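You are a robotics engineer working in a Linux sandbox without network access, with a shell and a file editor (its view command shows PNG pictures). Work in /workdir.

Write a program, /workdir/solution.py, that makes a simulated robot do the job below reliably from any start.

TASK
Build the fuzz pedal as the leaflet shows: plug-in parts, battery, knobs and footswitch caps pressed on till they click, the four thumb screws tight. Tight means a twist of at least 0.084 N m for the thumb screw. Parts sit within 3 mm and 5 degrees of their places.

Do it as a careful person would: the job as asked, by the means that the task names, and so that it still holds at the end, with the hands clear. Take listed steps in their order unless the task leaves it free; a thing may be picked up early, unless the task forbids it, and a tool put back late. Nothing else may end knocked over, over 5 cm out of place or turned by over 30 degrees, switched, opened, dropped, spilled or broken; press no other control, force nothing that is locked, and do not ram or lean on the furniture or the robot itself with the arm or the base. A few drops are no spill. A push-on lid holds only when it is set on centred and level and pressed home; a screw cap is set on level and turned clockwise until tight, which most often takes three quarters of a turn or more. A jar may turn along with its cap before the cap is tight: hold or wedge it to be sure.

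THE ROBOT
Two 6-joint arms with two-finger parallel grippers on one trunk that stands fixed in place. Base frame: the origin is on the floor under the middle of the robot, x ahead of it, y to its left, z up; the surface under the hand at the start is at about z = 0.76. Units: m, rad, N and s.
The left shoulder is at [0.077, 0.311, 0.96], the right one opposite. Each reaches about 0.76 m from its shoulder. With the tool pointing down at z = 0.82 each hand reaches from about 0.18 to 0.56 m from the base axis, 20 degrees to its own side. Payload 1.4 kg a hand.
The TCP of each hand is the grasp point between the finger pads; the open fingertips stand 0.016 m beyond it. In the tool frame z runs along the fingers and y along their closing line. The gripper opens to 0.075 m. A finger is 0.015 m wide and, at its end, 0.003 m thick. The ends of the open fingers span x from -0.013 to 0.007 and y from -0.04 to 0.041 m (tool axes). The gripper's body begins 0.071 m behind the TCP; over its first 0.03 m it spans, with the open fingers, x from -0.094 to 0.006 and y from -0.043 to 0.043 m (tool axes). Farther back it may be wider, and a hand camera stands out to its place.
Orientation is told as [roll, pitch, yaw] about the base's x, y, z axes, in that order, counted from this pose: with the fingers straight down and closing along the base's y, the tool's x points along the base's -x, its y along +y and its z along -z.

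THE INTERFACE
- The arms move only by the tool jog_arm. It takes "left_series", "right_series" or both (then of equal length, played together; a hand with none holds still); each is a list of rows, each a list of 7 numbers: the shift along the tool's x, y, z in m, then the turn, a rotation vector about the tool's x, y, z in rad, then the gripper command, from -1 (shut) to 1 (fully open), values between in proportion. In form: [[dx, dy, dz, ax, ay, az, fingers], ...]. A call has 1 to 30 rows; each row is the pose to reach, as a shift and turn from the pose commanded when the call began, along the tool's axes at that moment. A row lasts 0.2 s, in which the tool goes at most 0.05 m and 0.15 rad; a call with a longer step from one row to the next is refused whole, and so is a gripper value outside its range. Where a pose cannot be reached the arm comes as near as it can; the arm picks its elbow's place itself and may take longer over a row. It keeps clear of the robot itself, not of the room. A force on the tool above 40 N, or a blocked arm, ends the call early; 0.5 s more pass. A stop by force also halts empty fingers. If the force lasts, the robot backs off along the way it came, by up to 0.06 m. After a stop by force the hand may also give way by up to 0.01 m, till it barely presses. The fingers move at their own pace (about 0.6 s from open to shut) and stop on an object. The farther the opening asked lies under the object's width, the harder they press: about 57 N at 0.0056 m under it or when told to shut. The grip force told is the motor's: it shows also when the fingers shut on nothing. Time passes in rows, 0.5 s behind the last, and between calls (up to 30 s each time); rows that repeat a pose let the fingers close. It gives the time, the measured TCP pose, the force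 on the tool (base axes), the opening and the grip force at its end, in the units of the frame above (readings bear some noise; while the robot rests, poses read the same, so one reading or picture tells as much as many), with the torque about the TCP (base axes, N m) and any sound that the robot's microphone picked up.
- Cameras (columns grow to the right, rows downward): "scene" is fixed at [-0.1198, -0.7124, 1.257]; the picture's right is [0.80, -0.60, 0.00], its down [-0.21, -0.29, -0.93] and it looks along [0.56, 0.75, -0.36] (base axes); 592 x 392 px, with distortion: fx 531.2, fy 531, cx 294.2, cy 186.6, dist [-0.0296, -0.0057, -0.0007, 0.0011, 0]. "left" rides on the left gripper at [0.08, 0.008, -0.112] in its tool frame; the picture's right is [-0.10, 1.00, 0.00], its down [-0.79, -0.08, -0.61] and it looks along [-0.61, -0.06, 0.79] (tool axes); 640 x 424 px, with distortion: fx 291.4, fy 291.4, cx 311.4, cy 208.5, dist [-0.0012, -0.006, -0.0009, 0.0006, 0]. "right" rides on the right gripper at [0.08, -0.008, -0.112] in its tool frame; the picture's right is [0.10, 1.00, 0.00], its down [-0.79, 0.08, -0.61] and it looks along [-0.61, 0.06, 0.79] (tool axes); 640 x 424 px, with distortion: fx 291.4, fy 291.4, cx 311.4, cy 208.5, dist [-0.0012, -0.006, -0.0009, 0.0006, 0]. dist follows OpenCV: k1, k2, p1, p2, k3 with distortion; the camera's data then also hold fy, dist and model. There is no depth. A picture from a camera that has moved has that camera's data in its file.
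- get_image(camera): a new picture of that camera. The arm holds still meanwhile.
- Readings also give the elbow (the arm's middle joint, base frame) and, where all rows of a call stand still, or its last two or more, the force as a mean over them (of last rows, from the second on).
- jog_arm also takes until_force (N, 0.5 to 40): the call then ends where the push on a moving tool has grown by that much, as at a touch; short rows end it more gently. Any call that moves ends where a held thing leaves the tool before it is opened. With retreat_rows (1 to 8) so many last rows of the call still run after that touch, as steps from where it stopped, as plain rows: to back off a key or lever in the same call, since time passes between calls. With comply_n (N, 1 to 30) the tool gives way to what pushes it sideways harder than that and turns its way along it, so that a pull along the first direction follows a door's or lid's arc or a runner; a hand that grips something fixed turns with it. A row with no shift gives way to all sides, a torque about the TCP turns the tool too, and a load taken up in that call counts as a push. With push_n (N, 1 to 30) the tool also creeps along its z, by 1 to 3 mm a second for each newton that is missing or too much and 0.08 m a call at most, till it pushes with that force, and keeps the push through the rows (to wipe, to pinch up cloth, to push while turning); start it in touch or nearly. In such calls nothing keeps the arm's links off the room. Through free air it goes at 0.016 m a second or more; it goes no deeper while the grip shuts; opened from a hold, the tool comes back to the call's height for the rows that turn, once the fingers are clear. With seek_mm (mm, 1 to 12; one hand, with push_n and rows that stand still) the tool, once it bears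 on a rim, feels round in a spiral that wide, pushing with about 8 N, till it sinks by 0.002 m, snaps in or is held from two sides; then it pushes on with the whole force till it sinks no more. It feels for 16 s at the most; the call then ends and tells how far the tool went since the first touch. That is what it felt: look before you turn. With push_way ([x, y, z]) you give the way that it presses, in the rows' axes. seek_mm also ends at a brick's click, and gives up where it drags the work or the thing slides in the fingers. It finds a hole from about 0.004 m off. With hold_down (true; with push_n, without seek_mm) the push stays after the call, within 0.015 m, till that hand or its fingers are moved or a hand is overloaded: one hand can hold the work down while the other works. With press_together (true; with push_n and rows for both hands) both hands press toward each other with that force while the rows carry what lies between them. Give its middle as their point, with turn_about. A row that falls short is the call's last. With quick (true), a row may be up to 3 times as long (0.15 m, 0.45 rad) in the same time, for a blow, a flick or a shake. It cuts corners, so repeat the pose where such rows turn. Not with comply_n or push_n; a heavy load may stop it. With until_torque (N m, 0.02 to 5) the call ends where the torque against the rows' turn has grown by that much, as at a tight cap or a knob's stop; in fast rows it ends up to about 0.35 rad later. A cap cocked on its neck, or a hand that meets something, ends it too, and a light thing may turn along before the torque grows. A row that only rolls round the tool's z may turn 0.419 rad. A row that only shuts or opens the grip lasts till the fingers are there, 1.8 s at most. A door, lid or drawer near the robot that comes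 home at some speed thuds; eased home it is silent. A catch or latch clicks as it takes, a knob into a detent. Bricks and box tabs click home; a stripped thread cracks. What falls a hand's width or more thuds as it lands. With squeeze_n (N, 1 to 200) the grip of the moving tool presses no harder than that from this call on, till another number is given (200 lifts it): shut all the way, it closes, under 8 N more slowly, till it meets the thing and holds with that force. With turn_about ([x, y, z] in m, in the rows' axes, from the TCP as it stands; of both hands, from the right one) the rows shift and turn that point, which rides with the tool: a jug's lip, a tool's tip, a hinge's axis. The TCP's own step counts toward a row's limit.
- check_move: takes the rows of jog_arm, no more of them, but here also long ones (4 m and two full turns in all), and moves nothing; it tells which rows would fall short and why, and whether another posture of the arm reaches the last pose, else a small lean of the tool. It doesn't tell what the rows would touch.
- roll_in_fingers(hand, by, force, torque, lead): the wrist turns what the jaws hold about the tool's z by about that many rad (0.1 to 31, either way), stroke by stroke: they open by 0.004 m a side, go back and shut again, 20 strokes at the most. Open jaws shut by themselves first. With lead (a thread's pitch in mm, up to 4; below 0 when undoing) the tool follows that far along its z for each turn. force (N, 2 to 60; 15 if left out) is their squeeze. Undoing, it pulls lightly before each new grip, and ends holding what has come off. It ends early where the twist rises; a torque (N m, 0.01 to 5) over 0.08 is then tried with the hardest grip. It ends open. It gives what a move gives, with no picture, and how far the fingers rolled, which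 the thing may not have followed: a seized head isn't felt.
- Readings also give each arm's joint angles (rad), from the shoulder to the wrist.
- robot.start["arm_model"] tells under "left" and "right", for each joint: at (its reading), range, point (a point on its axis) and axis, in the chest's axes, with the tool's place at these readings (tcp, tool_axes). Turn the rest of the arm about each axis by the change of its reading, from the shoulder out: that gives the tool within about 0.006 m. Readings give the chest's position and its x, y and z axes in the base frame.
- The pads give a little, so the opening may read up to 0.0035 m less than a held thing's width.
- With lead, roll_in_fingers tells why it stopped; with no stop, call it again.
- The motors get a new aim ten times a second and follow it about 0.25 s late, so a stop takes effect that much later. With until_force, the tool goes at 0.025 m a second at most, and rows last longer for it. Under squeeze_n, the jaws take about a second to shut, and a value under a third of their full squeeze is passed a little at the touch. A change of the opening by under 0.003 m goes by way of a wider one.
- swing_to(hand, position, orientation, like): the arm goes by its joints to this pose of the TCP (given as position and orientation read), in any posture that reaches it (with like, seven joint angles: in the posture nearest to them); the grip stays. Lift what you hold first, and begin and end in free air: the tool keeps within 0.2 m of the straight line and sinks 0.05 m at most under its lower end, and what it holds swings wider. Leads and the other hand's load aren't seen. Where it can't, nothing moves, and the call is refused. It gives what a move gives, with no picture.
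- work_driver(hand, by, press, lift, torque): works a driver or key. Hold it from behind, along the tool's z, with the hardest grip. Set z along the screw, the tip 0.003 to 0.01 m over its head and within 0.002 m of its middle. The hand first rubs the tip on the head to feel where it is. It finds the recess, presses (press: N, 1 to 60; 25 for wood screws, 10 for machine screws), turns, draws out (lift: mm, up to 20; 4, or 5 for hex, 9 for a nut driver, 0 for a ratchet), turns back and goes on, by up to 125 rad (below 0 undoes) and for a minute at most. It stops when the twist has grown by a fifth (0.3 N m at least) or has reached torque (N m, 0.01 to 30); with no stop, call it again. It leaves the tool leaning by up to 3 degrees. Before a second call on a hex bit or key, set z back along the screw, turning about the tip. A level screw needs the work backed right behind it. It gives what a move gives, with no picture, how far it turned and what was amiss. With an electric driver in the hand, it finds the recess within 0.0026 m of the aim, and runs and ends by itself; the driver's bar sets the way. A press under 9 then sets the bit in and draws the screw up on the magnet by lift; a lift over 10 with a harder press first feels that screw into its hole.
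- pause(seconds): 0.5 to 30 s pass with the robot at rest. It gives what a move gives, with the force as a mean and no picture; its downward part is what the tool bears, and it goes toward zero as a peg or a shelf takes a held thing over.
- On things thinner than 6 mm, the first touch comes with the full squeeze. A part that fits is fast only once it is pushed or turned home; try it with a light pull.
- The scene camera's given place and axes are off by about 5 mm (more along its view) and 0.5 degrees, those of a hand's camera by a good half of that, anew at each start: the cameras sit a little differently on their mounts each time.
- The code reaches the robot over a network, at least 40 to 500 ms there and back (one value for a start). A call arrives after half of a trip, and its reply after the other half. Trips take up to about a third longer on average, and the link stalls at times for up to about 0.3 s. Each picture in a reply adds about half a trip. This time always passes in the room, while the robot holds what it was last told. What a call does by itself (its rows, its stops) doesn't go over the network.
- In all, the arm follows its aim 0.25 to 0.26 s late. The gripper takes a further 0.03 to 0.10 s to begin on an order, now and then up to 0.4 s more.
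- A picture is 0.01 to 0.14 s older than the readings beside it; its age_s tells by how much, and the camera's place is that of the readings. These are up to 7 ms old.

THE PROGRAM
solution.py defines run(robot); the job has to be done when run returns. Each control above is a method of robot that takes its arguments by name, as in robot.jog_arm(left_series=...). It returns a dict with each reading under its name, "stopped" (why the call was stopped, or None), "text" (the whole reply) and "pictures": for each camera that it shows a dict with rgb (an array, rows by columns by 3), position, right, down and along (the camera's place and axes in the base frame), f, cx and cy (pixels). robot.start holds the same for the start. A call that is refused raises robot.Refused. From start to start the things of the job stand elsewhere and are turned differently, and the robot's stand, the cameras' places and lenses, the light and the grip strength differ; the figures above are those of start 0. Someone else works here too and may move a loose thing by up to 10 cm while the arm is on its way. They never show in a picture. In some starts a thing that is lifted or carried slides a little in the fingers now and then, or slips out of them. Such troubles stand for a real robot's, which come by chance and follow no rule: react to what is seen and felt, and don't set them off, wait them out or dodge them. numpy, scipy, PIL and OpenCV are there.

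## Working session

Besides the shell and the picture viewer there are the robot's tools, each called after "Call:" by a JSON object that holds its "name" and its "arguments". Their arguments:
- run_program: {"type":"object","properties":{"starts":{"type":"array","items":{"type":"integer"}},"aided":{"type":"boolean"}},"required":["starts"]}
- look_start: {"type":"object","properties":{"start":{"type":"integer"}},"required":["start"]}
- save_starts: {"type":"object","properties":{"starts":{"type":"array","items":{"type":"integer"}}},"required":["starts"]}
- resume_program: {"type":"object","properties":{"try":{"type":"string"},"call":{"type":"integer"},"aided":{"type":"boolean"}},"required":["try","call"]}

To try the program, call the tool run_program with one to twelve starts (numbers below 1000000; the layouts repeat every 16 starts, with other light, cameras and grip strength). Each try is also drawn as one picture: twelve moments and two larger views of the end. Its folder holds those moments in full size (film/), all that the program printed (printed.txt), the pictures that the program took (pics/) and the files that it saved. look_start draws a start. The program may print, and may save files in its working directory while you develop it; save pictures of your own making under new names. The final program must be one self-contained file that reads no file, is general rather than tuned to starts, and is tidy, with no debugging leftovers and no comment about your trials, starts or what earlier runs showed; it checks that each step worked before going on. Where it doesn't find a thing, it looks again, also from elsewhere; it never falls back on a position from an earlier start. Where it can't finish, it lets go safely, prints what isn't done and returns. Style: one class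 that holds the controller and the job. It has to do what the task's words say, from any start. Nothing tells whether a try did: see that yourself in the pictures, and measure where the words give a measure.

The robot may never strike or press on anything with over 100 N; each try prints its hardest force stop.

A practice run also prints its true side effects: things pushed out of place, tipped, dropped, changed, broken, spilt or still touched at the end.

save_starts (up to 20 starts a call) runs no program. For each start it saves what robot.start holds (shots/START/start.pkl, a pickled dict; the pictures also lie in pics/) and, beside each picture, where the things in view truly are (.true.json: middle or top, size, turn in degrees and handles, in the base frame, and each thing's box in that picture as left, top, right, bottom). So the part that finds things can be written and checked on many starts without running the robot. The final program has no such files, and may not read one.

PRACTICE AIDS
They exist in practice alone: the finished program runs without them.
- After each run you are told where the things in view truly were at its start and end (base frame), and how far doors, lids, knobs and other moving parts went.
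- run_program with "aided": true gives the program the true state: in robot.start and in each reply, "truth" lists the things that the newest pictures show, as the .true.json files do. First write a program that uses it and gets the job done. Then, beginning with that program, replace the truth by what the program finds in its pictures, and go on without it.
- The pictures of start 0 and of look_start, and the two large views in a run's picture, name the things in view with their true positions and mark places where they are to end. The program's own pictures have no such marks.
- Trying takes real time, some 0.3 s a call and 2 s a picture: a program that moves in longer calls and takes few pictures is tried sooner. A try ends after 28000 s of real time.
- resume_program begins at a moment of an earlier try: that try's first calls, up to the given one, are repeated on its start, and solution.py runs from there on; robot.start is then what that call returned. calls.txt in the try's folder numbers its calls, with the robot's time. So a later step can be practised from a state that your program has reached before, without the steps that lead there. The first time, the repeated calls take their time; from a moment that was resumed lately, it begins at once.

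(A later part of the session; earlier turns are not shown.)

```bash
cd /workdir; cat src/b_sight.py src/c_kit.py
```

```text
# ---------------------------------------------------------------- pictures

def make_view(picture):
    """A picture without lens distortion, with the camera's pose as it was read and a field of edge directions."""
    matrix = np.array([[picture["f"], 0, picture["cx"]], [0, picture.get("fy", picture["f"]), picture["cy"]], [0, 0, 1]])
    rgb = cv2.undistort(np.ascontiguousarray(picture["rgb"]), matrix, np.array(picture.get("dist", [0.0] * 5), float))
    rgb = cv2.GaussianBlur(rgb.astype(np.float32), (0, 0), 0.6)
    down, across = np.gradient(np.sqrt(rgb + 8), axis=(0, 1))
    strongest = cv2.dilate((across ** 2 + down ** 2).sum(2), np.ones((3, 3)))[..., None]
    field = np.dstack([(across ** 2 - down ** 2).sum(2), 2 * (across * down).sum(2)]) / (strongest + 0.01)
    field = cv2.GaussianBlur(1.5 * field, (0, 0), 0.7)
    axes = turn(turn_of(np.array([picture["right"], picture["down"], picture["along"]]).T))
    return Record(name="view", rgb=rgb, fields={0: field}, focal=np.diag(matrix)[:2], centre=matrix[:2, 2],
                  size=np.array(rgb.shape[1::-1]), read=frame(picture["position"], axes))


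def edge_field(view, blur):
    level = min((0, 1.5, 3, 6), key=lambda each: abs(each - blur))
    if level not in view.fields:
        view.fields[level] = cv2.GaussianBlur(view.fields[0], (0, 0), level) * np.float32(1 + level / 4)
    return view.fields[level]


def project(view, points):
    local = (np.asarray(points) - view.pose[:3, 3]) @ view.pose[:3, :3]
    return local[..., :2] / np.maximum(local[..., 2:], 1e-3) * view.focal + view.centre


def inside(view, pixels, margin=4):
    return ((pixels > margin) & (pixels < view.size - 1 - margin)).all(-1)


def sample(image, pixels):
    """The image's values at the pixels, which come as an array of rows by columns by 2."""
    return cv2.remap(image, np.clip(pixels, -9, 9999).astype(np.float32), None, cv2.INTER_LINEAR)


def painted(view, shape, pose):
    """For each pixel the number of the shape's solid that it shows, or 0."""
    labels = np.zeros(view.size[::-1], np.uint8)
    solids = [apply(pose, corners) - view.pose[:3, 3] for corners in shape.corners]
    for index in np.argsort([-np.linalg.norm(points.mean(0)) for points in solids]):
        if (solids[index] @ view.pose[:3, 2]).min() > 0.005:
            outline = cv2.convexHull((project(view, solids[index] + view.pose[:3, 3]) * 8).astype(np.int32))
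            cv2.fillConvexPoly(labels, outline, int(index) + 1, shift=3)
    return labels


def silhouette(view, shape, pose, grow, colour=None):
    """A mask of the pixels that the shape's solids cover, or those of them that have this colour."""
    part = Record(corners=[corners for corners, each in zip(shape.corners, shape.colours) if colour in (None, each)])
    return cv2.dilate(painted(view, part, pose), np.ones((2 * grow + 1,) * 2, np.uint8)) > 0


def tint(view, colour):
    """How surely each pixel has this colour, from 0 to 1."""
    if colour not in view.tints:
        logs = np.log(view.rgb + 8)
        hue = np.dstack([logs[..., 0] - logs[..., 1], logs[..., 2] - logs[..., 1]])
        if colour in HUES:
            wanted, least, width = np.array(HUES[colour][:2]), *HUES[colour][2:]
            along = hue @ wanted / (wanted @ wanted)
            stray = hue @ (unit(wanted)[::-1] * [1, -1]) / np.maximum(along, 0.6) / width
            sureness = ramp(along, least - 0.15, least + 0.15) * np.exp(-0.5 * stray ** 4)
        else:
            grey = view.rgb.mean(2)
            around = cv2.medianBlur(grey[::4, ::4].astype(np.uint8), 11 if colour == "silver" else 21)
            light = np.log((grey + 8) / (cv2.resize(around, tuple(view.size)) + 8.0))
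            rough = cv2.morphologyEx(light, cv2.MORPH_GRADIENT, np.ones((5, 5))) * ramp(light, -0.6, -0.3)
            thin = cv2.blur(cv2.morphologyEx(light, cv2.MORPH_TOPHAT, np.ones((9, 9))), (3, 3))
            sureness = {"black": ramp(-light, 0.25, 0.6), "cream": ramp(light, 0.25, 0.55), "pins": ramp(thin, 0.08, 0.35),
                        "silver": ramp(light, 0.06, 0.3), "sheen": ramp(np.maximum(light, rough), 0.1, 0.35)}[colour]
            sureness *= 1 - ramp(np.linalg.norm(hue, axis=2), 0.22, 0.42)
        view.tints[colour] = sureness.astype(np.float32)
    return view.tints[colour]


def seen_marks(view, shape, pose, blockers, bold=False, margin=4, index=None):
    """The shape's marks in sight, or those on its long edges: places, pixels and normals in the picture."""
    eye = view.pose[:3, 3]
    sight = unit(shape.points - apply(inverse(pose), eye))
    points = apply(pose, shape.points + unit(sight[:, [1, 0, 2]] * [-1, 1, 0]) * shape.radii[:, None])
    if index is None:
        index = np.nonzero(inside(view, project(view, points), margin) & ((points - eye) @ view.pose[:3, 2] > 0.02)
                           & (np.abs((sight * shape.ways).sum(1)) < 0.98) & (shape.bold | (not bold)))[0]
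        for other, other_pose, grown in [(shape, pose, -0.3 * MM), *blockers]:
            back = inverse(other_pose)
            index = index[~hidden_by(other, apply(back, points[index]), apply(back, eye), grown)]
    pixels, ahead = project(view, [points[index], points[index] + shape.ways[index] @ pose[:3, :3].T * MM])
    return Record(view=view, index=index, points=points[index], pixels=pixels, normals=unit((ahead - pixels)[:, ::-1] * [1, -1]))


def lone_share(marks):
    """How much of a stretch of edge each mark has to itself in the picture."""
    return 1 / np.exp(-np.square(marks.pixels[:, None] - marks.pixels).sum(2) / 9).sum(1)


def mark_jacobian(marks, origin):
    """Pixels that each mark moves along its normal per step of its shape about the origin."""
    view = marks.view
    local = (marks.points - view.pose[:3, 3]) @ view.pose[:3, :3]
    flat = marks.normals * view.focal / local[:, 2:]
    push = np.c_[flat, -(flat * local[:, :2]).sum(1) / local[:, 2]] @ view.pose[:3, :3].T
    return np.c_[push, np.cross(marks.points - origin, push)]


def edge_agreement(marks, origin, steps, blur):
    """For each step of the shape and each mark, how well an edge runs there: 1 at best, 0 by chance."""
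    view, (x, y) = marks.view, marks.normals.T
    moves = np.concatenate([np.broadcast_to(np.eye(3)[:, None], (3, len(x), 3)),
                            np.cross(np.eye(3)[:, None], marks.points - origin), [marks.points - view.pose[:3, 3]]])
    lens = view.pose[:3, :3] @ np.array([[view.focal[0], 0, 0], [0, view.focal[1], 0], [*view.centre, 1]])
    steps = np.c_[steps, np.ones(len(steps))].astype(np.float32)
    u, v, depth = (steps @ (moves @ column).astype(np.float32) for column in lens.T)
    depth = np.maximum(depth, 0.01)
    found = cv2.remap(edge_field(view, blur), u / depth, v / depth, cv2.INTER_LINEAR)
    return found[..., 0] * (x * x - y * y).astype(np.float32) + found[..., 1] * (2 * x * y).astype(np.float32)


def nearest_edges(marks, spread):
    """For each mark the colour edge that best fits it: its offset in pixels and its weight."""
    steps = np.arange(-int(6 * spread) - 3, int(6 * spread) + 4) / 2
    spots = marks.pixels[:, None] + steps[None, :, None] * marks.normals[:, None]
    colours = sum(sample(marks.view.rgb, spots + side * marks.normals[:, None, ::-1] * [1, -1]) for side in (-1, 0, 1)) / 3
    change = np.linalg.norm(colours[:, 2:] - colours[:, :-2], axis=2) / np.sqrt(colours.mean(axis=(1, 2))[:, None] + 8)
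    before, here, after = change[:, :-2], change[:, 1:-1], change[:, 2:]
    peak = (here > before) & (here >= after) & (here > 0.22)
    places = steps[2:-2] + np.where(peak, (before - after) / np.minimum(4 * (before + after - 2 * here), -1e-6), 0)
    merit = np.where(peak, here / (here + 0.7), 0) * np.exp(-0.5 * (places / spread) ** 2)
    best = (np.arange(len(merit)), merit.argmax(1))
    return places[best], merit[best]


def match(sights, shape, start, covariance):
    """Fits a shape to the edges in the sights (pairs of view and blockers), from a pose known that well."""
    def look(bold=False):
        return [marks for marks in (seen_marks(view, shape, pose, blockers, bold) for view, blockers in sights)
                if len(marks.index) > 2]

    def jacobian():
        return np.vstack([mark_jacobian(marks, pose[:3, 3]) for marks in seen])

    pose, prior = start, np.linalg.inv(covariance)
    seen, spread, random = look(), covariance, np.random.default_rng(0)
    for attempt in range(9):
        play = np.sqrt(((jacobian() @ spread) * jacobian()).sum(1).mean()) if seen else 0
        if play < 0.9:
            break
        seen = play > 3 and look(bold=True) or look()
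        steps = random.normal(size=(int(min(300 * play, 2500)), 6)) @ np.linalg.cholesky(spread).T
        steps[0] = 0
        away = steps + step_between(start, pose)
        scores = sum(edge_agreement(marks, pose[:3, 3], steps, play / 3).sum(1) for marks in seen)
        best = steps[np.argsort(((away @ prior) * away).sum(1) / 2 - scores)[:12]]
        pose, spread = nudged(pose, best[0]), spread * 0.12 + (best - best[0]).T @ (best - best[0]) / 30
    for spread in (1.3, 1.0, 0.8, 0.7, None):
        seen = look() if spread in (1.3, 0.7) else [seen_marks(marks.view, shape, pose, [], index=marks.index) for marks in seen]
        if not seen:
            return Record(pose=pose, count=0, support=0.0, merit=0.0)
        rows = jacobian()
        offsets, weights = np.hstack([nearest_edges(marks, spread or 0.7) for marks in seen])
        information, pull = rows.T @ (rows * weights[:, None]) / 0.3, rows.T @ (weights * offsets) / 0.3
        if spread:
            pose = nudged(pose, np.linalg.solve(information + prior, pull - prior @ step_between(start, pose)))
    agreement = np.hstack([edge_agreement(marks, pose[:3, 3], np.zeros((1, 6)), 0)[0] for marks in seen])
    return Record(pose=pose, information=information, pull=pull, count=len(agreement), support=agreement.mean(),
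                  merit=(agreement - 0.2) @ np.hstack([lone_share(marks) for marks in seen]))


# ---------------------------------------------------------------- the kit and the gripper, in mm
# In a thing's own frame x points away from the builder and z up, as it stands in the finished pedal.

@functools.lru_cache(maxsize=64)
def gripper_shape(opening):
    parts = block(-42, 0, 52, opening / 2 + 32, -71, -57) + block(-44, 0, 52, 45, -125, -71)
    for side in (-1, 1):
        def at(x, out, z):
            return x, side * (opening / 2 + out), z

        levels = [[at(x, out, z) for x in (far, 7.1) for out in (0, thick)]
                  for far, thick, z in ((-5, 2.8, FINGER_END), (-25.5, 7.5, -12.6), (-60, 26, -57))]
        parts += solid(levels[0] + levels[1]) + solid(levels[1] + levels[2])
        parts += path(at(-26.6, 0, -14), at(-5, 0, 14.4), at(7.1, 0, 14.3), at(7.1, 2.73, 14.3),
                      at(7.1, 7.45, -12.55), at(7.1, 17.24, -36), spacing=2.0)
    return make_shape(parts)


def lattice(corners, spacing):
    """Points all over the faces of a solid with eight corners."""
    corners = corners.reshape(2, 2, 2, 3)
    counts = [int(np.linalg.norm(np.diff(corners, axis=axis), axis=-1).max() / spacing) + 2 for axis in range(3)]
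    shares = np.array(list(itertools.product(*(np.linspace(0, 1, count) for count in counts))))
    shares = shares[(shares % 1 == 0).any(1)]
    return np.einsum("ni,nj,nk,ijkl->nl", *(np.c_[1 - share, share] for share in shares.T), corners)


@functools.cache
def gripper_points(opening):
    return np.vstack([lattice(corners, spacing * MM) for corners, spacing in zip(gripper_shape(opening).corners, (12, 12, 4, 7, 4, 7))])


def camera_shape():
    return make_shape(block(0, 0, 24, 24, -27, 3))


def tray_parts():
    return block(0, 0, 105, 95.2, -26, 0) + rect(0, 0, 100.2, 90.3, 0) + rect(0, 0, 105, 95.2, -1.1)


def parts_tray_shape():
    parts = tray_parts() + box(-73.5, 0, 6.8, 11.5, 0, 5.4) + box(-24.5, -48, 6.8, 11.5, 0, 5.4)
    for side in (-1, 1):
        for y in (side * 34, side * 68):
            parts += cylinder(-73.5, y, 5.7, 0, 5.4) + circle(-73.5, y, 3.3, 5.4)
        parts += block(56, side * 30, 36, 4, 0, 10)
    return make_shape(parts)


def panel_tray_shape():
    return make_shape(tray_parts() + [part for y in (-72, -24, 24, 72) for part in cylinder(-86.3, y, 4.8, 0, 9.6)])


def enclosure_shape():
    parts = block(0, 0, 59, 72.5, 0, 5) + rect(0, 0, 59, 72.5, 35) + rect(0, 0, 59, 72.5, 2)
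    for a in (-1, 1):
        parts += block(a * 57.5, 0, 1.5, 72.5, 0, 35) + block(0, a * 71, 59, 1.5, 0, 35)
        parts += line((a * 56, -59.5, 35), (a * 56, 59.5, 35)) + line((-46, a * 69.5, 35), (46, a * 69.5, 35))
        for b in (-1, 1):
            parts += block(a * 52.5, b * 66, 6.5, 6.5, 0, 35) + circle(a * 51, b * 64.5, 2.2, 35)
            parts += path((a * 56, b * 59.5, 35), (a * 46, b * 59.5, 35), (a * 46, b * 69.5, 35))
            parts += line((a * 59, b * 72.5, 2), (a * 59, b * 72.5, 35), 5)
        parts += cylinder(-7.3, a * 46.3, 3.2, 5, 8.7, "gold") + cylinder(46.4, a * 46.3, 3.2, 5, 8.7, "gold")
        parts += cylinder(-7.3, a * 46.3, 1.6, 8.7, 18, foot=False)
        parts += block(-36.5 + a * 15.1, 0, 1.1, 28.1, 5, 10, "black") + block(-36.5, a * 27, 16.2, 1.1, 5, 10, "black")
    return make_shape(parts + rect(-36.5, 0, 16.2, 28.1, 10) + rect(-36.5, 0, 16.2, 28.1, 5))


def board_shape():
    parts = box(0, 0, 33, 52.2, -1.6, 0, "green", foot=False) + circle(-26.3, 46, 2.2, 0) + circle(-26.3, -46, 2.2, 0)
    for x in (0.7, -22.3):
        parts += box(x, 0, 5.9, 10.4, 0, 5.4, "black")
        parts += cylinder(x, 31, 5.5, 0, 5.5, "black") + cylinder(x, -31, 5.5, 0, 5.5, "black")
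    for y in (-36, 0, 36):
        parts += box(22.6, y, 5.7, 5.7, 0, 11, "silver") + cylinder(22.6, y, 2.9, 11, 39.7, "silver", foot=False)
    return make_shape(parts)


def panel_parts():
    parts = box(0, 0, 59.3, 72.7, -2, 0, "purple", foot=False) + box(0, 0, 2, 29.7, 0, 20)
    for side in (-1, 1):
        parts += circle(51, side * 64.5, 2.5, 0) + circle(-51, side * 64.5, 2.5, 0) + circle(41, side * 36, 4.4, 0)
        parts += cylinder(-29.8, side * 42.1, 4.6, 2.5, 16.4, foot=False) + peg(-29.8, side * 42.1, 7, 0, 2.5)
        parts += block(-29.8, side * 42.1, 6, 6, -13, -2)
    return parts + circle(41, 0, 4.4, 0)


def pedal_shape():
    shafts = [part for y in (-36, 0, 36) for part in cylinder(41.6, y, 2.9, 0, 14.9, foot=False)]
    return make_shape(panel_parts() + shafts + block(0, 0, 59, 72.5, -39, -2))


def make_shapes():
    def can(radius, height, colour):
        return make_shape(cylinder(0, 0, radius, 5.3, height, colour) + cylinder(0, 0, 2.4, 0, 5.3, "pins"))

    def brick(height, colour, pins=()):
        return make_shape(box(0, 0, 5.35, 9.85, 5.7, height, colour) + box(0, 0, 3.7, 8.2, 0, 5.7)
                          + [part for x in pins for part in block(x, 0, 0.1, 6.9, 1, 5.3, "pins")])

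    battery = (block(0, 7.45, 12.7, 16.85, 0, 17, "black") + block(0, -14.9, 12.7, 5.5, 0, 17, "gold")
               + box(0, 1.95, 12.7, 22.35, 0, 17)[1:] + block(0, -22.4, 10, 2.1, 5, 12)
               + path((12.7, -9.4, 0), (12.7, -9.4, 17), (-12.7, -9.4, 17), (-12.7, -9.4, 0), (12.7, -9.4, 0)))
    return {"table": make_shape(block(0, 0, 900, 900, -40, 0)), "camera": camera_shape(),
            "parts tray": parts_tray_shape(), "panel tray": panel_tray_shape(),
            "enclosure": enclosure_shape(), "board": board_shape(), "panel": make_shape(panel_parts()), "pedal": pedal_shape(),
            "capacitor": can(5.3, 18.1, "blue"), "transistor": can(4.85, 14.2, "silver"),
            "chip": brick(11.2, "black", (-3.7, 3.7)), "relay": brick(17.2, "orange"), "battery": make_shape(battery),
            "screw": make_shape(cylinder(0, 0, 6.3, 9.6, 18.1, "gold") + cylinder(0, 0, 2, 0, 9.6)),
            "knob": make_shape(cylinder(0, 0, 10.6, 0, 17.3, "cream", top_radius=9.0)),
            "cap": make_shape(cylinder(0, 0, 11.2, 0, 11, "red", top_radius=9.6))}


@functools.cache
def resting_turns(name):
    """The ways in which a thing may stand or lie, the upright ones first."""
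    def around(tilt, count, period=360):
        return [about_z(yaw) @ turn(np.array(tilt) * DEG) for yaw in np.arange(count) * period / count * DEG]

    if name == "battery":
        return around((0, 0, 0), 36)
    if name in ("chip", "relay"):
        return (around((0, 0, 0), 12, 180) + around((0, 70 if name == "chip" else 90, 0), 20)
                + around((90, 0, 0), 20) + around((180, 0, 0), 10, 180))
    return around((0, 0, 0), 1) + around((0, 90, 0), 20) + around((180, 0, 0), 1)


# Where a thing is pinched: the middle and half size of a box, and the axes along which the fingers may close on it.
# A round thing is pinched across from any side, or by its ends.
HANDLES = {
    "enclosure": [((-57.5, 0, 27), (1.5, 4, 8), "x"), ((-25, 71, 27), (4, 1.5, 8), "y"), ((-25, -71, 27), (4, 1.5, 8), "y")],
    "board": [((22.6, 0, 5.5), (5.7, 5.7, 5.5), "xy")], "battery": [((0, 0, 8.5), (12.7, 24.3, 8.5), "xy")],
    "panel": [((0, 0, 10), (2, 29.7, 10), "xy")], "pedal": [((0, 0, 10), (2, 29.7, 10), "xy")],
    "chip": [((0, 0, 8.45), (5.35, 9.85, 2.75), "xy")], "relay": [((0, 0, 11.45), (5.35, 9.85, 5.75), "xy")],
    "capacitor": [((0, 0, 11.85), (0, 5.3, 6.25), "round"), ((0, 0, 9.05), (2, 9.05, 2), "ends")],
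    "transistor": [((0, 0, 9.75), (0, 4.85, 4.2), "round"), ((0, 0, 7.1), (2, 7.1, 2), "ends")],
    "screw": [((0, 0, 13.85), (0, 6.3, 4.25), "round"), ((0, 0, 9.05), (1.6, 9.05, 1.6), "ends")],
    "knob": [((0, 0, 8.6), (0, 10.2, 8.6), "round"), ((0, 0, 8.65), (6, 8.65, 6), "ends")],
    "cap": [((0, 0, 5.5), (0, 10.8, 5.5), "round"), ((0, 0, 5.5), (6.5, 5.5, 6.5), "ends")]}
HANDLE_YAWS = {"x": (90, 270), "y": (0, 180), "xy": (0, 90, 180, 270), "round": (0,), "ends": (0, 180)}


@functools.cache
def grips_for(name):
    """The tool's poses in the thing's frame that pinch a handle, each with its width, firmness and middle of contact.

    They hold just as well after each of the spins about a round thing's axis.
    """
    poses, widths, firmness, contacts = [], [], [], []
    for middle, half, axes in HANDLES[name]:
        most = 60 if name in DECKS else 0 if axes == "ends" else 180
        for yaw in HANDLE_YAWS[axes]:
            across, width = half[1::-1] if yaw % 180 else half[:2]
            face = np.array(list(itertools.product(np.linspace(-across, across, 13 if across else 1), [0],
                                                   np.linspace(-half[2], half[2], 25))))
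            leans, us, zs = np.reshape(np.meshgrid(np.arange(-most, most + 1, 7.5 if across else 2.5), np.arange(-4, 5, 2 if across else 1),
                                                   np.arange(-half[2] - 3, half[2] + 4, max(half[2] / 4.5, 1))), (3, -1))
            rotations = leaning(0 * leans, leans * DEG)
            origins = np.c_[us, 0 * us, zs] - rotations @ (2, 0, FINGER_END - 4)
            x, _, z = np.moveaxis((face - origins[:, None]) @ rotations, -1, 0)
            touching = (z < FINGER_END - 0.8) & (z > -10) & (x < 6.4) & (x > np.maximum(-12, 0.7 * (z - FINGER_END) - 4.3))
            weights = touching / (touching.sum(1, keepdims=True) + 1e-9)
            centres = weights @ face
            spreads = np.sqrt((weights * np.square(face - centres[:, None]).sum(2)).sum(1))
            good = spreads > 1.0
            place = frame(np.array(middle) * MM, (ON_END if axes == "ends" else np.eye(3)) @ about_z(yaw * DEG))
            poses.append(place @ frame(origins[good] * MM, rotations[good]))
            widths.append(np.full(good.sum(), 2 * width * MM))
            firmness.append((np.minimum(spreads / 3, 1.2) - np.abs(centres[:, 0]) / 8 - (axes == "ends"))[good])
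            contacts.append(apply(place, centres[good] * MM))
    return Record(poses=np.vstack(poses), widths=np.hstack(widths), firmness=np.hstack(firmness), contacts=np.vstack(contacts),
                  spins=frame(rotation=about_z(np.arange(0, 360, 15 if HANDLES[name][0][2] == "round" else 360) * DEG)))
```

```bash
cd /workdir; cat src/d_belief.py; cat src/f_move.py
```

```text
class Setback(Exception):
    """A step did not work out."""


class PedalBuilder:
    """Keeps one estimate of the arms' errors and of every thing's pose, and does the job with it."""

    def __init__(self, robot):
        self.robot = robot
        self.shapes = make_shapes()
        self.estimate, self.covariance = np.zeros(0), np.zeros((0, 0))
        self.things, self.views, self.hands = [], [], []
        self.left, self.right = self.add_hand("left"), self.add_hand("right")
        self.table = self.add("table")
        self.put(self.table, None, frame((0.45, 0, TABLE_HEIGHT)), doubt(0.01, 3, 0.08, 0.01))
        self.clicked = False
        self.pedal = self.add("enclosure")
        for hand in self.hands:
            hand.plate, hand.tray, *hand.parts = [self.add(name) for name in KIT[hand.side]]
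        self.note(robot.start)

    # ------------------------------------------------------------ the estimate
    # A thing's pose is kept relative to its parent: the table, another thing or a hand.

    def new_slot(self, size):
        self.estimate = np.r_[self.estimate, np.zeros(size)]
        self.covariance = np.pad(self.covariance, (0, size))
        return slice(len(self.estimate) - size, len(self.estimate))

    def add(self, name):
        thing = Record(name=name, shape=self.shapes[name], slot=self.new_slot(6), parent=None, pose=None, tilt=0.0, fitted=False)
        self.things.append(thing)
        return thing

    def add_hand(self, side):
        """A hand's share of the estimate: its joints' offsets, their slack and their sag under load."""
        start = self.robot.start
        arm, tool = make_arm(start, side), self.read_pose(start, side)
        hand = Record(name="hand", side=side, arm=arm, slot=self.new_slot(18), parent=None, command=tool,
                      joints=joints_for(arm, tool), trail=joints_for(arm, tool), opening=WIDEST,
                      lead=np.outer([-1, 1], JOINT_FRICTION + JOINT_PLAY),
                      mount=inverse(tool) @ make_view(start["pictures"][side]).read, held=None, adrift=False)
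        self.estimate[hand.slot][12:] = JOINT_SAG
        self.covariance[hand.slot, hand.slot] = np.diag(np.square([*JOINT_OFFSET, *JOINT_SLACK, *JOINT_SAG_DOUBT]))
        self.hands.append(hand)
        self.refresh()
        hand.camera = self.add("camera")
        self.put(hand.camera, hand, hand.pose @ hand.mount, doubt(3, 3, 0.22, 0.22))
        return hand

    @staticmethod
    def read_pose(reply, side):
        return frame(reply[side + "_position"], Rotation.from_euler("xyz", reply[side + "_orientation"]).as_matrix() @ TOOL_DOWN)

    def note(self, reply):
        self.clicked |= "snap" in str(reply.get("heard"))
        for hand in self.hands:
            hand.width, hand.force = reply[hand.side + "_width"], np.array(reply[hand.side + "_ft_force"])
            hand.twist = reply[hand.side + "_ft_torque"][2]
            hand.motors = [float(angle) for angle in reply[hand.side + "_joint angles"]]
            hand.shape = gripper_shape(round(hand.width / MM * 5) / 5)
            self.note_pose(hand, self.read_pose(reply, hand.side))

    def note_pose(self, hand, read):
        """Takes a new reading of the tool; what was known of the slack fades as the joints move."""
        hand.read = read
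        joints = np.clip(hand.trail, *joints_for(hand.arm, read) + np.outer([-1, 1], JOINT_PLAY))
        moved = np.abs(joints - hand.joints)
        kept = np.exp(-moved / 0.15)
        offsets, slack = hand.slot.start + np.arange(12).reshape(2, 6)
        self.estimate[slack] *= kept
        self.covariance[slack] *= kept[:, None]
        self.covariance[:, slack] *= kept
        self.covariance[slack, slack] += (1 - kept ** 2) * JOINT_SLACK ** 2
        self.covariance[offsets, offsets] += moved * 0.0004 ** 2
        hand.joints = hand.trail = joints
        self.refresh()

    def joint_errors(self, hand, true):
        """How the hand's share of the estimate adds up to its joints' errors in this posture."""
        return np.hstack([np.eye(6), np.eye(6), np.diag(gravity_loads(hand.arm, true))])

    def refresh(self):
        for hand in self.hands:
            share = self.estimate[hand.slot]
            hand.errors = self.joint_errors(hand, hand.joints + share[:6])
            hand.true = hand.joints + hand.errors @ share
            hand.pose = tool_pose(hand.arm, hand.true)

        def refresh_children(parent):
            for thing in self.things + self.views:
                if thing.parent is parent and thing.pose is not None:
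                    thing.local = nudged(frame(thing.pivot), self.estimate[thing.slot]) @ shifted(thing.anchor, -thing.pivot)
                    thing.pose = thing.local if parent is None else parent.pose @ thing.local
                    refresh_children(thing)

        for root in (None, *self.hands):
            refresh_children(root)

    def dependence(self, thing, point):
        """How a frame that rides on the thing at this point depends on the estimate."""
        rows = np.zeros((6, len(self.estimate)))
        while thing is not None:
            if thing.name == "hand":
                rows[:, thing.slot] = arm_jacobian(thing.arm, thing.true, point) @ thing.errors
            else:
                base = np.eye(4) if thing.parent is None else thing.parent.pose
                rows[:, thing.slot] = carried(point - apply(base, thing.pivot), base[:3, :3])
            thing = thing.parent
        return rows

    def relation(self, thing, other):
        return self.dependence(thing, thing.pose[:3, 3]) - self.dependence(other, thing.pose[:3, 3])

    def put(self, thing, parent, pose, covariance, pivot=(0, 0, 0)):
        """Sets a thing's pose afresh, known that well about the pivot and along its parent's axes."""
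        self.estimate[thing.slot] = self.covariance[thing.slot] = self.covariance[:, thing.slot] = 0
        self.covariance[thing.slot, thing.slot] = covariance
        thing.parent, thing.pose = parent, pose
        thing.anchor = pose if parent is None else inverse(parent.pose) @ pose
        thing.pivot = apply(thing.anchor, pivot)
        self.refresh()

    def attach(self, thing, parent, like=None):
        """Lets a thing ride on a new parent from where it is, or from where `like` is."""
        like = like or thing
        rows = carried(axes=np.eye(3) if parent is None else parent.pose[:3, :3]).T @ self.relation(like, parent)
        cross = rows @ self.covariance
        own = cross @ rows.T
        self.put(thing, parent, like.pose, own)
        cross[:, thing.slot] = own
        self.covariance[thing.slot], self.covariance[:, thing.slot] = cross, cross.T

    def loosen(self, thing, covariance):
        lever = carried(thing.pivot - thing.local[:3, 3])
        self.covariance[thing.slot, thing.slot] += lever @ covariance @ lever.T

    def absorb(self, thing, other, relative, information, pull=np.zeros(6)):
        """Takes in that the thing has this pose relative to the other, known that well along the other's axes."""
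        before = self.estimate.copy()
        for attempt in range(4):
            rows = carried(axes=other.pose[:3, :3]).T @ self.relation(thing, other)
            miss = step_between(inverse(other.pose) @ thing.pose, relative)
            cross = self.covariance @ rows.T
            gain = cross @ np.linalg.inv(np.eye(6) + information @ rows @ cross)
            after = before + gain @ (information @ (miss + rows @ (self.estimate - before)) + pull)
            change, self.estimate = np.abs(after - self.estimate).max(), after
            self.refresh()
            if change < 0.01:
                break
        self.covariance -= gain @ information @ cross.T
        self.covariance = (self.covariance + self.covariance.T) / 2
        for hand in self.hands:
            offsets = hand.slot.start + np.arange(6)
            self.covariance[offsets, offsets] += np.square(0.05 * (self.estimate - before)[offsets]).sum()
        for each in self.things + self.views:
            if each.pose is not None:
                each.anchor, self.estimate[each.slot] = each.local, 0

    # ------------------------------------------------------------ seeing

    def known(self, *names):
        return [thing for thing in self.things if thing.pose is not None and thing.name in names]

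    def others(self, *left_out):
        return [thing for thing in self.things if thing.pose is not None and thing.name not in ("table", "camera")
                and not any(thing is each for each in left_out)]

    def blockers(self, view, thing, point):
        """What may hide the thing, if it is near this point; the gripper stands as it did in the view."""
        found = [] if thing.name == "hand" else [(view.gripper, view.pose @ view.tool, 0.7 * MM)]
        sight = view.pose[:3, 3] - point
        for other in self.others(thing):
            away = apply(other.pose, other.shape.middle) - point
            near = np.linalg.norm(away - sight * np.clip(away @ sight / (sight @ sight), 0, 1))
            if near < other.shape.reach + thing.shape.reach and (view is self.views[-1] or other.parent.name != "hand"):
                found.append((other.shape, other.pose, 0.0))
        return found

    def look(self, hand, *things):
        """Takes a picture and fits the fingers, the large things and the named ones to it."""
        view = make_view(self.robot.get_image(camera=hand.side)["pictures"][hand.side])
        view.slot = self.views.pop(0).slot if len(self.views) >= VIEWS_KEPT else self.new_slot(6)
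        view.hand, view.gripper, view.tints, view.fits = hand, hand.shape, {}, {}
        self.attach(view, None, like=hand.camera)
        self.views.append(view)
        if hand.held is None and hand.width > 10 * MM:
            self.measure(view, hand)
        view.tool = inverse(view.pose) @ hand.pose
        for thing in self.known(*LANDMARKS):
            if thing.parent.name != "hand" and not any(thing is each for each in things):
                if np.linalg.norm(thing.pose[:3, 3] - view.pose[:3, 3]) < 0.36 and self.spread(thing, view) < 8 * MM:
                    self.measure(view, thing)
        return all([self.measure(view, thing) for thing in things])

    def spread(self, thing, other):
        """How poorly the thing's place is known relative to the other."""
        rows = self.relation(thing, other)[:3]
        return np.sqrt(np.trace(rows @ self.covariance @ rows.T) / 2)

    def measure(self, view, thing):
        """Fits the thing to the view's edges and, if they bear it out, takes the result in."""
        rows = self.relation(thing, view)
        covariance = rows @ self.covariance @ rows.T + doubt(0.15, 0.15, 0.08, 0.08)
        sights = [(view, self.blockers(view, thing, thing.pose[:3, 3]))]
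        fit = match(sights, thing.shape, thing.pose, 1.5 * covariance)
        if fit.count < (40 if thing.name in LANDMARKS else 14):
            return False
        if fit.support < LEAST_SUPPORT + 0.13:
            wider = match(sights, thing.shape, thing.pose, 4 * covariance + doubt(2, 1.5, 0.5, 1))
            fit = wider if wider.merit > fit.merit + 0.07 * fit.count else fit
        step = step_between(thing.pose, fit.pose)
        fit.surprise = np.sqrt(step @ np.linalg.solve(covariance, step))
        view.fits[id(thing)] = fit
        fit.taken = fit.support >= LEAST_SUPPORT + 0.1 * (fit.surprise > 4.5)
        if not fit.taken:
            return False
        if fit.surprise > 4.5 and thing.name != "hand":
            step = carried(axes=thing.parent.pose[:3, :3]).T @ step
            self.loosen(thing, np.outer(step, step) / 8)
        self.take_in(view, thing, fit)
        return True

    def take_in(self, view, thing, fit):
        """Takes in a fit, but trusts it no further than edges can be placed in a picture."""
        sight = apply(fit.pose, thing.shape.middle) - view.pose[:3, 3]
        pixel = np.linalg.norm(sight) / view.focal[0]
        floor = np.diag(np.repeat([0.15 * pixel, 0.4 * pixel / thing.shape.reach], 3) ** 2)
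        floor[:3, :3] += np.outer(sight, sight) * ((0.2 * pixel / thing.shape.reach) ** 2 + 0.005 ** 2)
        damping = np.linalg.inv(np.eye(6) + fit.information @ floor)
        axes = carried(axes=view.pose[:3, :3])
        self.absorb(thing, view, inverse(view.pose) @ fit.pose, axes.T @ damping @ fit.information @ axes,
                    axes.T @ damping @ fit.pull)

    # ------------------------------------------------------------ moving
    # Goals are true poses of the tool. Each motor is sent past its goal by a lead, which its friction eats up.

    def reading_at(self, hand, pose):
        true = joints_for(hand.arm, pose)
        return true - self.joint_errors(hand, true) @ self.estimate[hand.slot]

    def jog(self, hand, commands, opening=None, **options):
        """Sends the motors through these poses, as they read them, and gives the last reply."""
        hand.opening = hand.opening if opening is None else opening
        grip = float(np.clip(2 * hand.opening / WIDEST - 1, -1, 1))
        poses = []
        for start, end in zip([hand.command, *commands], commands):
            step = step_between(start, end)
            count = int(max(np.linalg.norm(step[:3]) / 0.048, np.linalg.norm(step[3:]) / 0.145)) + 1
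            poses += list(nudged(start, np.outer(np.arange(1, count + 1) / count, step)))
        while poses:
            chunk, poses = poses[:30], poses[30:]
            rows = [[*step_between(np.eye(4), inverse(hand.command) @ pose).tolist(), grip] for pose in chunk]
            reply = self.robot.jog_arm(**{hand.side + "_series": rows}, **options)
            self.note(reply)
            hand.command = chunk[-1]
            if reply["stopped"] or "push_n" in options or "out of reach" in reply["text"]:
                hand.adrift = True
                break
        return reply

    def follow(self, hand, readings, opening=None, least=LEAST_JOINT_STEP, learning=0.3, **options):
        """Leads the joints through these readings; after a move in free air it learns the lead that they needed."""
        if hand.adrift:
            self.regain(hand)
        commands, here, ways, run = [], hand.joints, np.zeros(6, int), np.zeros(6)
        for reading in readings:
            step = np.where(np.abs(reading - here) > least, reading - here, 0)
            run = np.where(run * step < 0, 0, run) + step
            here, ways = here + step, np.sign(run).astype(int)
            lead = np.choose(ways + 1, [hand.lead[0], hand.lead.mean(0), hand.lead[1]])
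            commands.append(tool_pose(hand.arm, here + lead))
        hand.trail = np.where(ways, here - run, hand.joints)
        reply = self.jog(hand, commands + commands[-1:] * 2, opening, **options)
        if not hand.adrift:
            for joint in np.nonzero(np.abs(run) > LEAST_JOINT_STEP / 2)[0]:
                surplus = np.clip(hand.joints[joint] - here[joint], -JOINT_FRICTION[joint], JOINT_FRICTION[joint])
                hand.lead[(ways[joint] + 1) // 2, joint] -= learning * surplus
        return reply

    def glide(self, hand, goal, opening=None, pace=0.012, **options):
        """Takes the tool straight to the goal, by that much a row."""
        step = step_between(hand.pose, goal)
        count = int(max(np.linalg.norm(step[:3]) / pace, np.linalg.norm(step[3:]) / (5 * pace))) + 1
        poses = nudged(hand.pose, np.outer(np.arange(1, count + 1) / count, step))
        return self.follow(hand, [self.reading_at(hand, pose) for pose in poses], opening, **options)

    def settle(self, hand, goal, tolerance, point=None):
        """Brings a point that rides on the tool to where the goal has it, moving as few joints as will do."""
        choices = np.array(list(itertools.product((0.0, 1.0), repeat=6)))
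        for attempt in range(7):
            spot = apply(hand.pose, (0, 0, 0) if point is None else point)
            miss = carried(spot - hand.pose[:3, 3]) @ step_between(hand.pose, goal) / tolerance
            rates = arm_jacobian(hand.arm, hand.true, spot) / tolerance[:, None] * choices[:, None]
            steps = np.linalg.pinv(rates, 1e-3) @ miss
            costs = (np.square(miss - (rates @ steps[..., None])[..., 0]).sum(1)
                     + np.square(rates * LEAST_JOINT_STEP).sum(axis=(1, 2)))
            if np.abs(miss).max() < 1:
                return True
            step = steps[1:][costs[1:].argmin()]
            self.follow(hand, [hand.joints + step], least=1e-5, learning=0.7)
        return False

    def bodies(self, hand, pose):
        """The shapes that move with the hand, each with its pose when the tool has this one."""
        riders = [thing for thing in self.things if thing.pose is not None and thing.parent is hand]
        return [(hand.shape, pose)] + [(thing.shape, pose @ thing.local) for thing in riders]

    def lowest(self, hand, pose):
        return min(apply(place, np.vstack(shape.corners))[:, 2].min() for shape, place in self.bodies(hand, pose))

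    def raised(self, hand, pose):
        """The pose lifted over everything on the table, and drawn in as far as the arm's reach asks."""
        pose = shifted(pose, UP * max(self.table.pose[2, 3] + HEADROOM - self.lowest(hand, pose), 0))
        while joints_for(hand.arm, pose)[2] < 0.35:
            pose = shifted(pose, unit((hand.arm.base - pose[:3, 3]) * [1, 1, 0]) * 3 * MM)
        return pose

    def travel(self, hand, goal, opening=None):
        """Takes the tool to the goal by way of free air, once the other hand is out of the way."""
        other = self.right if hand is self.left else self.left
        self.park(other)
        self.fly(hand, goal, opening)

    def fly(self, hand, goal, opening=None):
        """Lifts the tool, sets the fingers up there, crosses over and comes down on the goal."""
        def rise(low, high, shares):
            step = step_between(low, high)
            return [nudged(low, step * share) for share in shares if step[2] > 4 * MM]

        start, end = (joints_for(hand.arm, self.raised(hand, pose)) for pose in (hand.pose, goal))
        span = np.linalg.norm(step_between(hand.pose, goal)[:3]) / 0.035
        shares = np.linspace(0, 1, int(max(span, np.abs(end - start).max() / 0.12)) + 2)
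        across = [self.raised(hand, tool_pose(hand.arm, start + (end - start) * share)) for share in shares]
        up = rise(hand.pose, across[0], (0.1, 0.3, 0.6, 0.9, 1))
        down = rise(goal, across[-1], (0.9, 0.6, 0.35, 0.15, 0.05)) + [goal]
        legs = [(up + across + down, None)] if opening in (None, hand.opening) else [(up, None), (across + down, opening)]
        for poses, width in legs:
            if poses and self.follow(hand, [self.reading_at(hand, pose) for pose in poses], width)["stopped"]:
                raise Setback(f"the {hand.side} arm was stopped on its way")

    def regain(self, hand):
        """After a call that moved the tool by itself: tells the motors afresh where it is to be."""
        read = hand.read
        angles = Rotation.from_matrix(read[:3, :3] @ TOOL_DOWN).as_euler("xyz")
        self.note(self.robot.swing_to(hand=hand.side, position=read[:3, 3].tolist(), orientation=angles.tolist(), like=hand.motors))
        hand.command, hand.adrift = read, False

    def relax(self, hand, opening=None):
        """Takes the load off the joints where they are."""
        return self.follow(hand, [hand.joints], opening)

    def push(self, hand, point, forces):
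        """Leans on the point, where the tool is in touch, with each of these forces in turn."""
        if hand.adrift:
            self.regain(hand)
        give = arm_jacobian(hand.arm, hand.true, point)[:3].T / JOINT_STIFFNESS[:, None]
        return self.jog(hand, [tool_pose(hand.arm, hand.joints + hand.lead.mean(0) + give @ force) for force in forces])

    def park(self, hand):
        rest = frame(hand.arm.base + (0.24, np.sign(hand.arm.base[1]) * 0.1, 0), TOOL_DOWN)
        if np.linalg.norm(rest[:3, 3] - hand.pose[:3, 3]) > 0.1:
            self.fly(hand, rest)

    def viewpoint(self, hand, point, bearing=0.0, distance=0.16, lean=0.0):
        """A pose in free air from which the camera sees the point between the fingers, turned by the bearing."""
        azimuth = np.arctan2(*(point - hand.arm.base)[1::-1])
        for lean in np.arange(lean, 46 * DEG, 2 * DEG):
            rotation = leaning(azimuth, lean) @ about_z(-bearing)
            sight = rotation @ SIGHT_LINE
            pose = frame(point - sight * distance - rotation @ hand.mount[:3, 3], rotation)
            pose = shifted(pose, sight * max(self.table.pose[2, 3] + HEADROOM - self.lowest(hand, pose), 0) / sight[2])
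            if joint_room(hand.arm, joints_for(hand.arm, pose)) > 0.06:
                return pose
        return self.raised(hand, pose)
```

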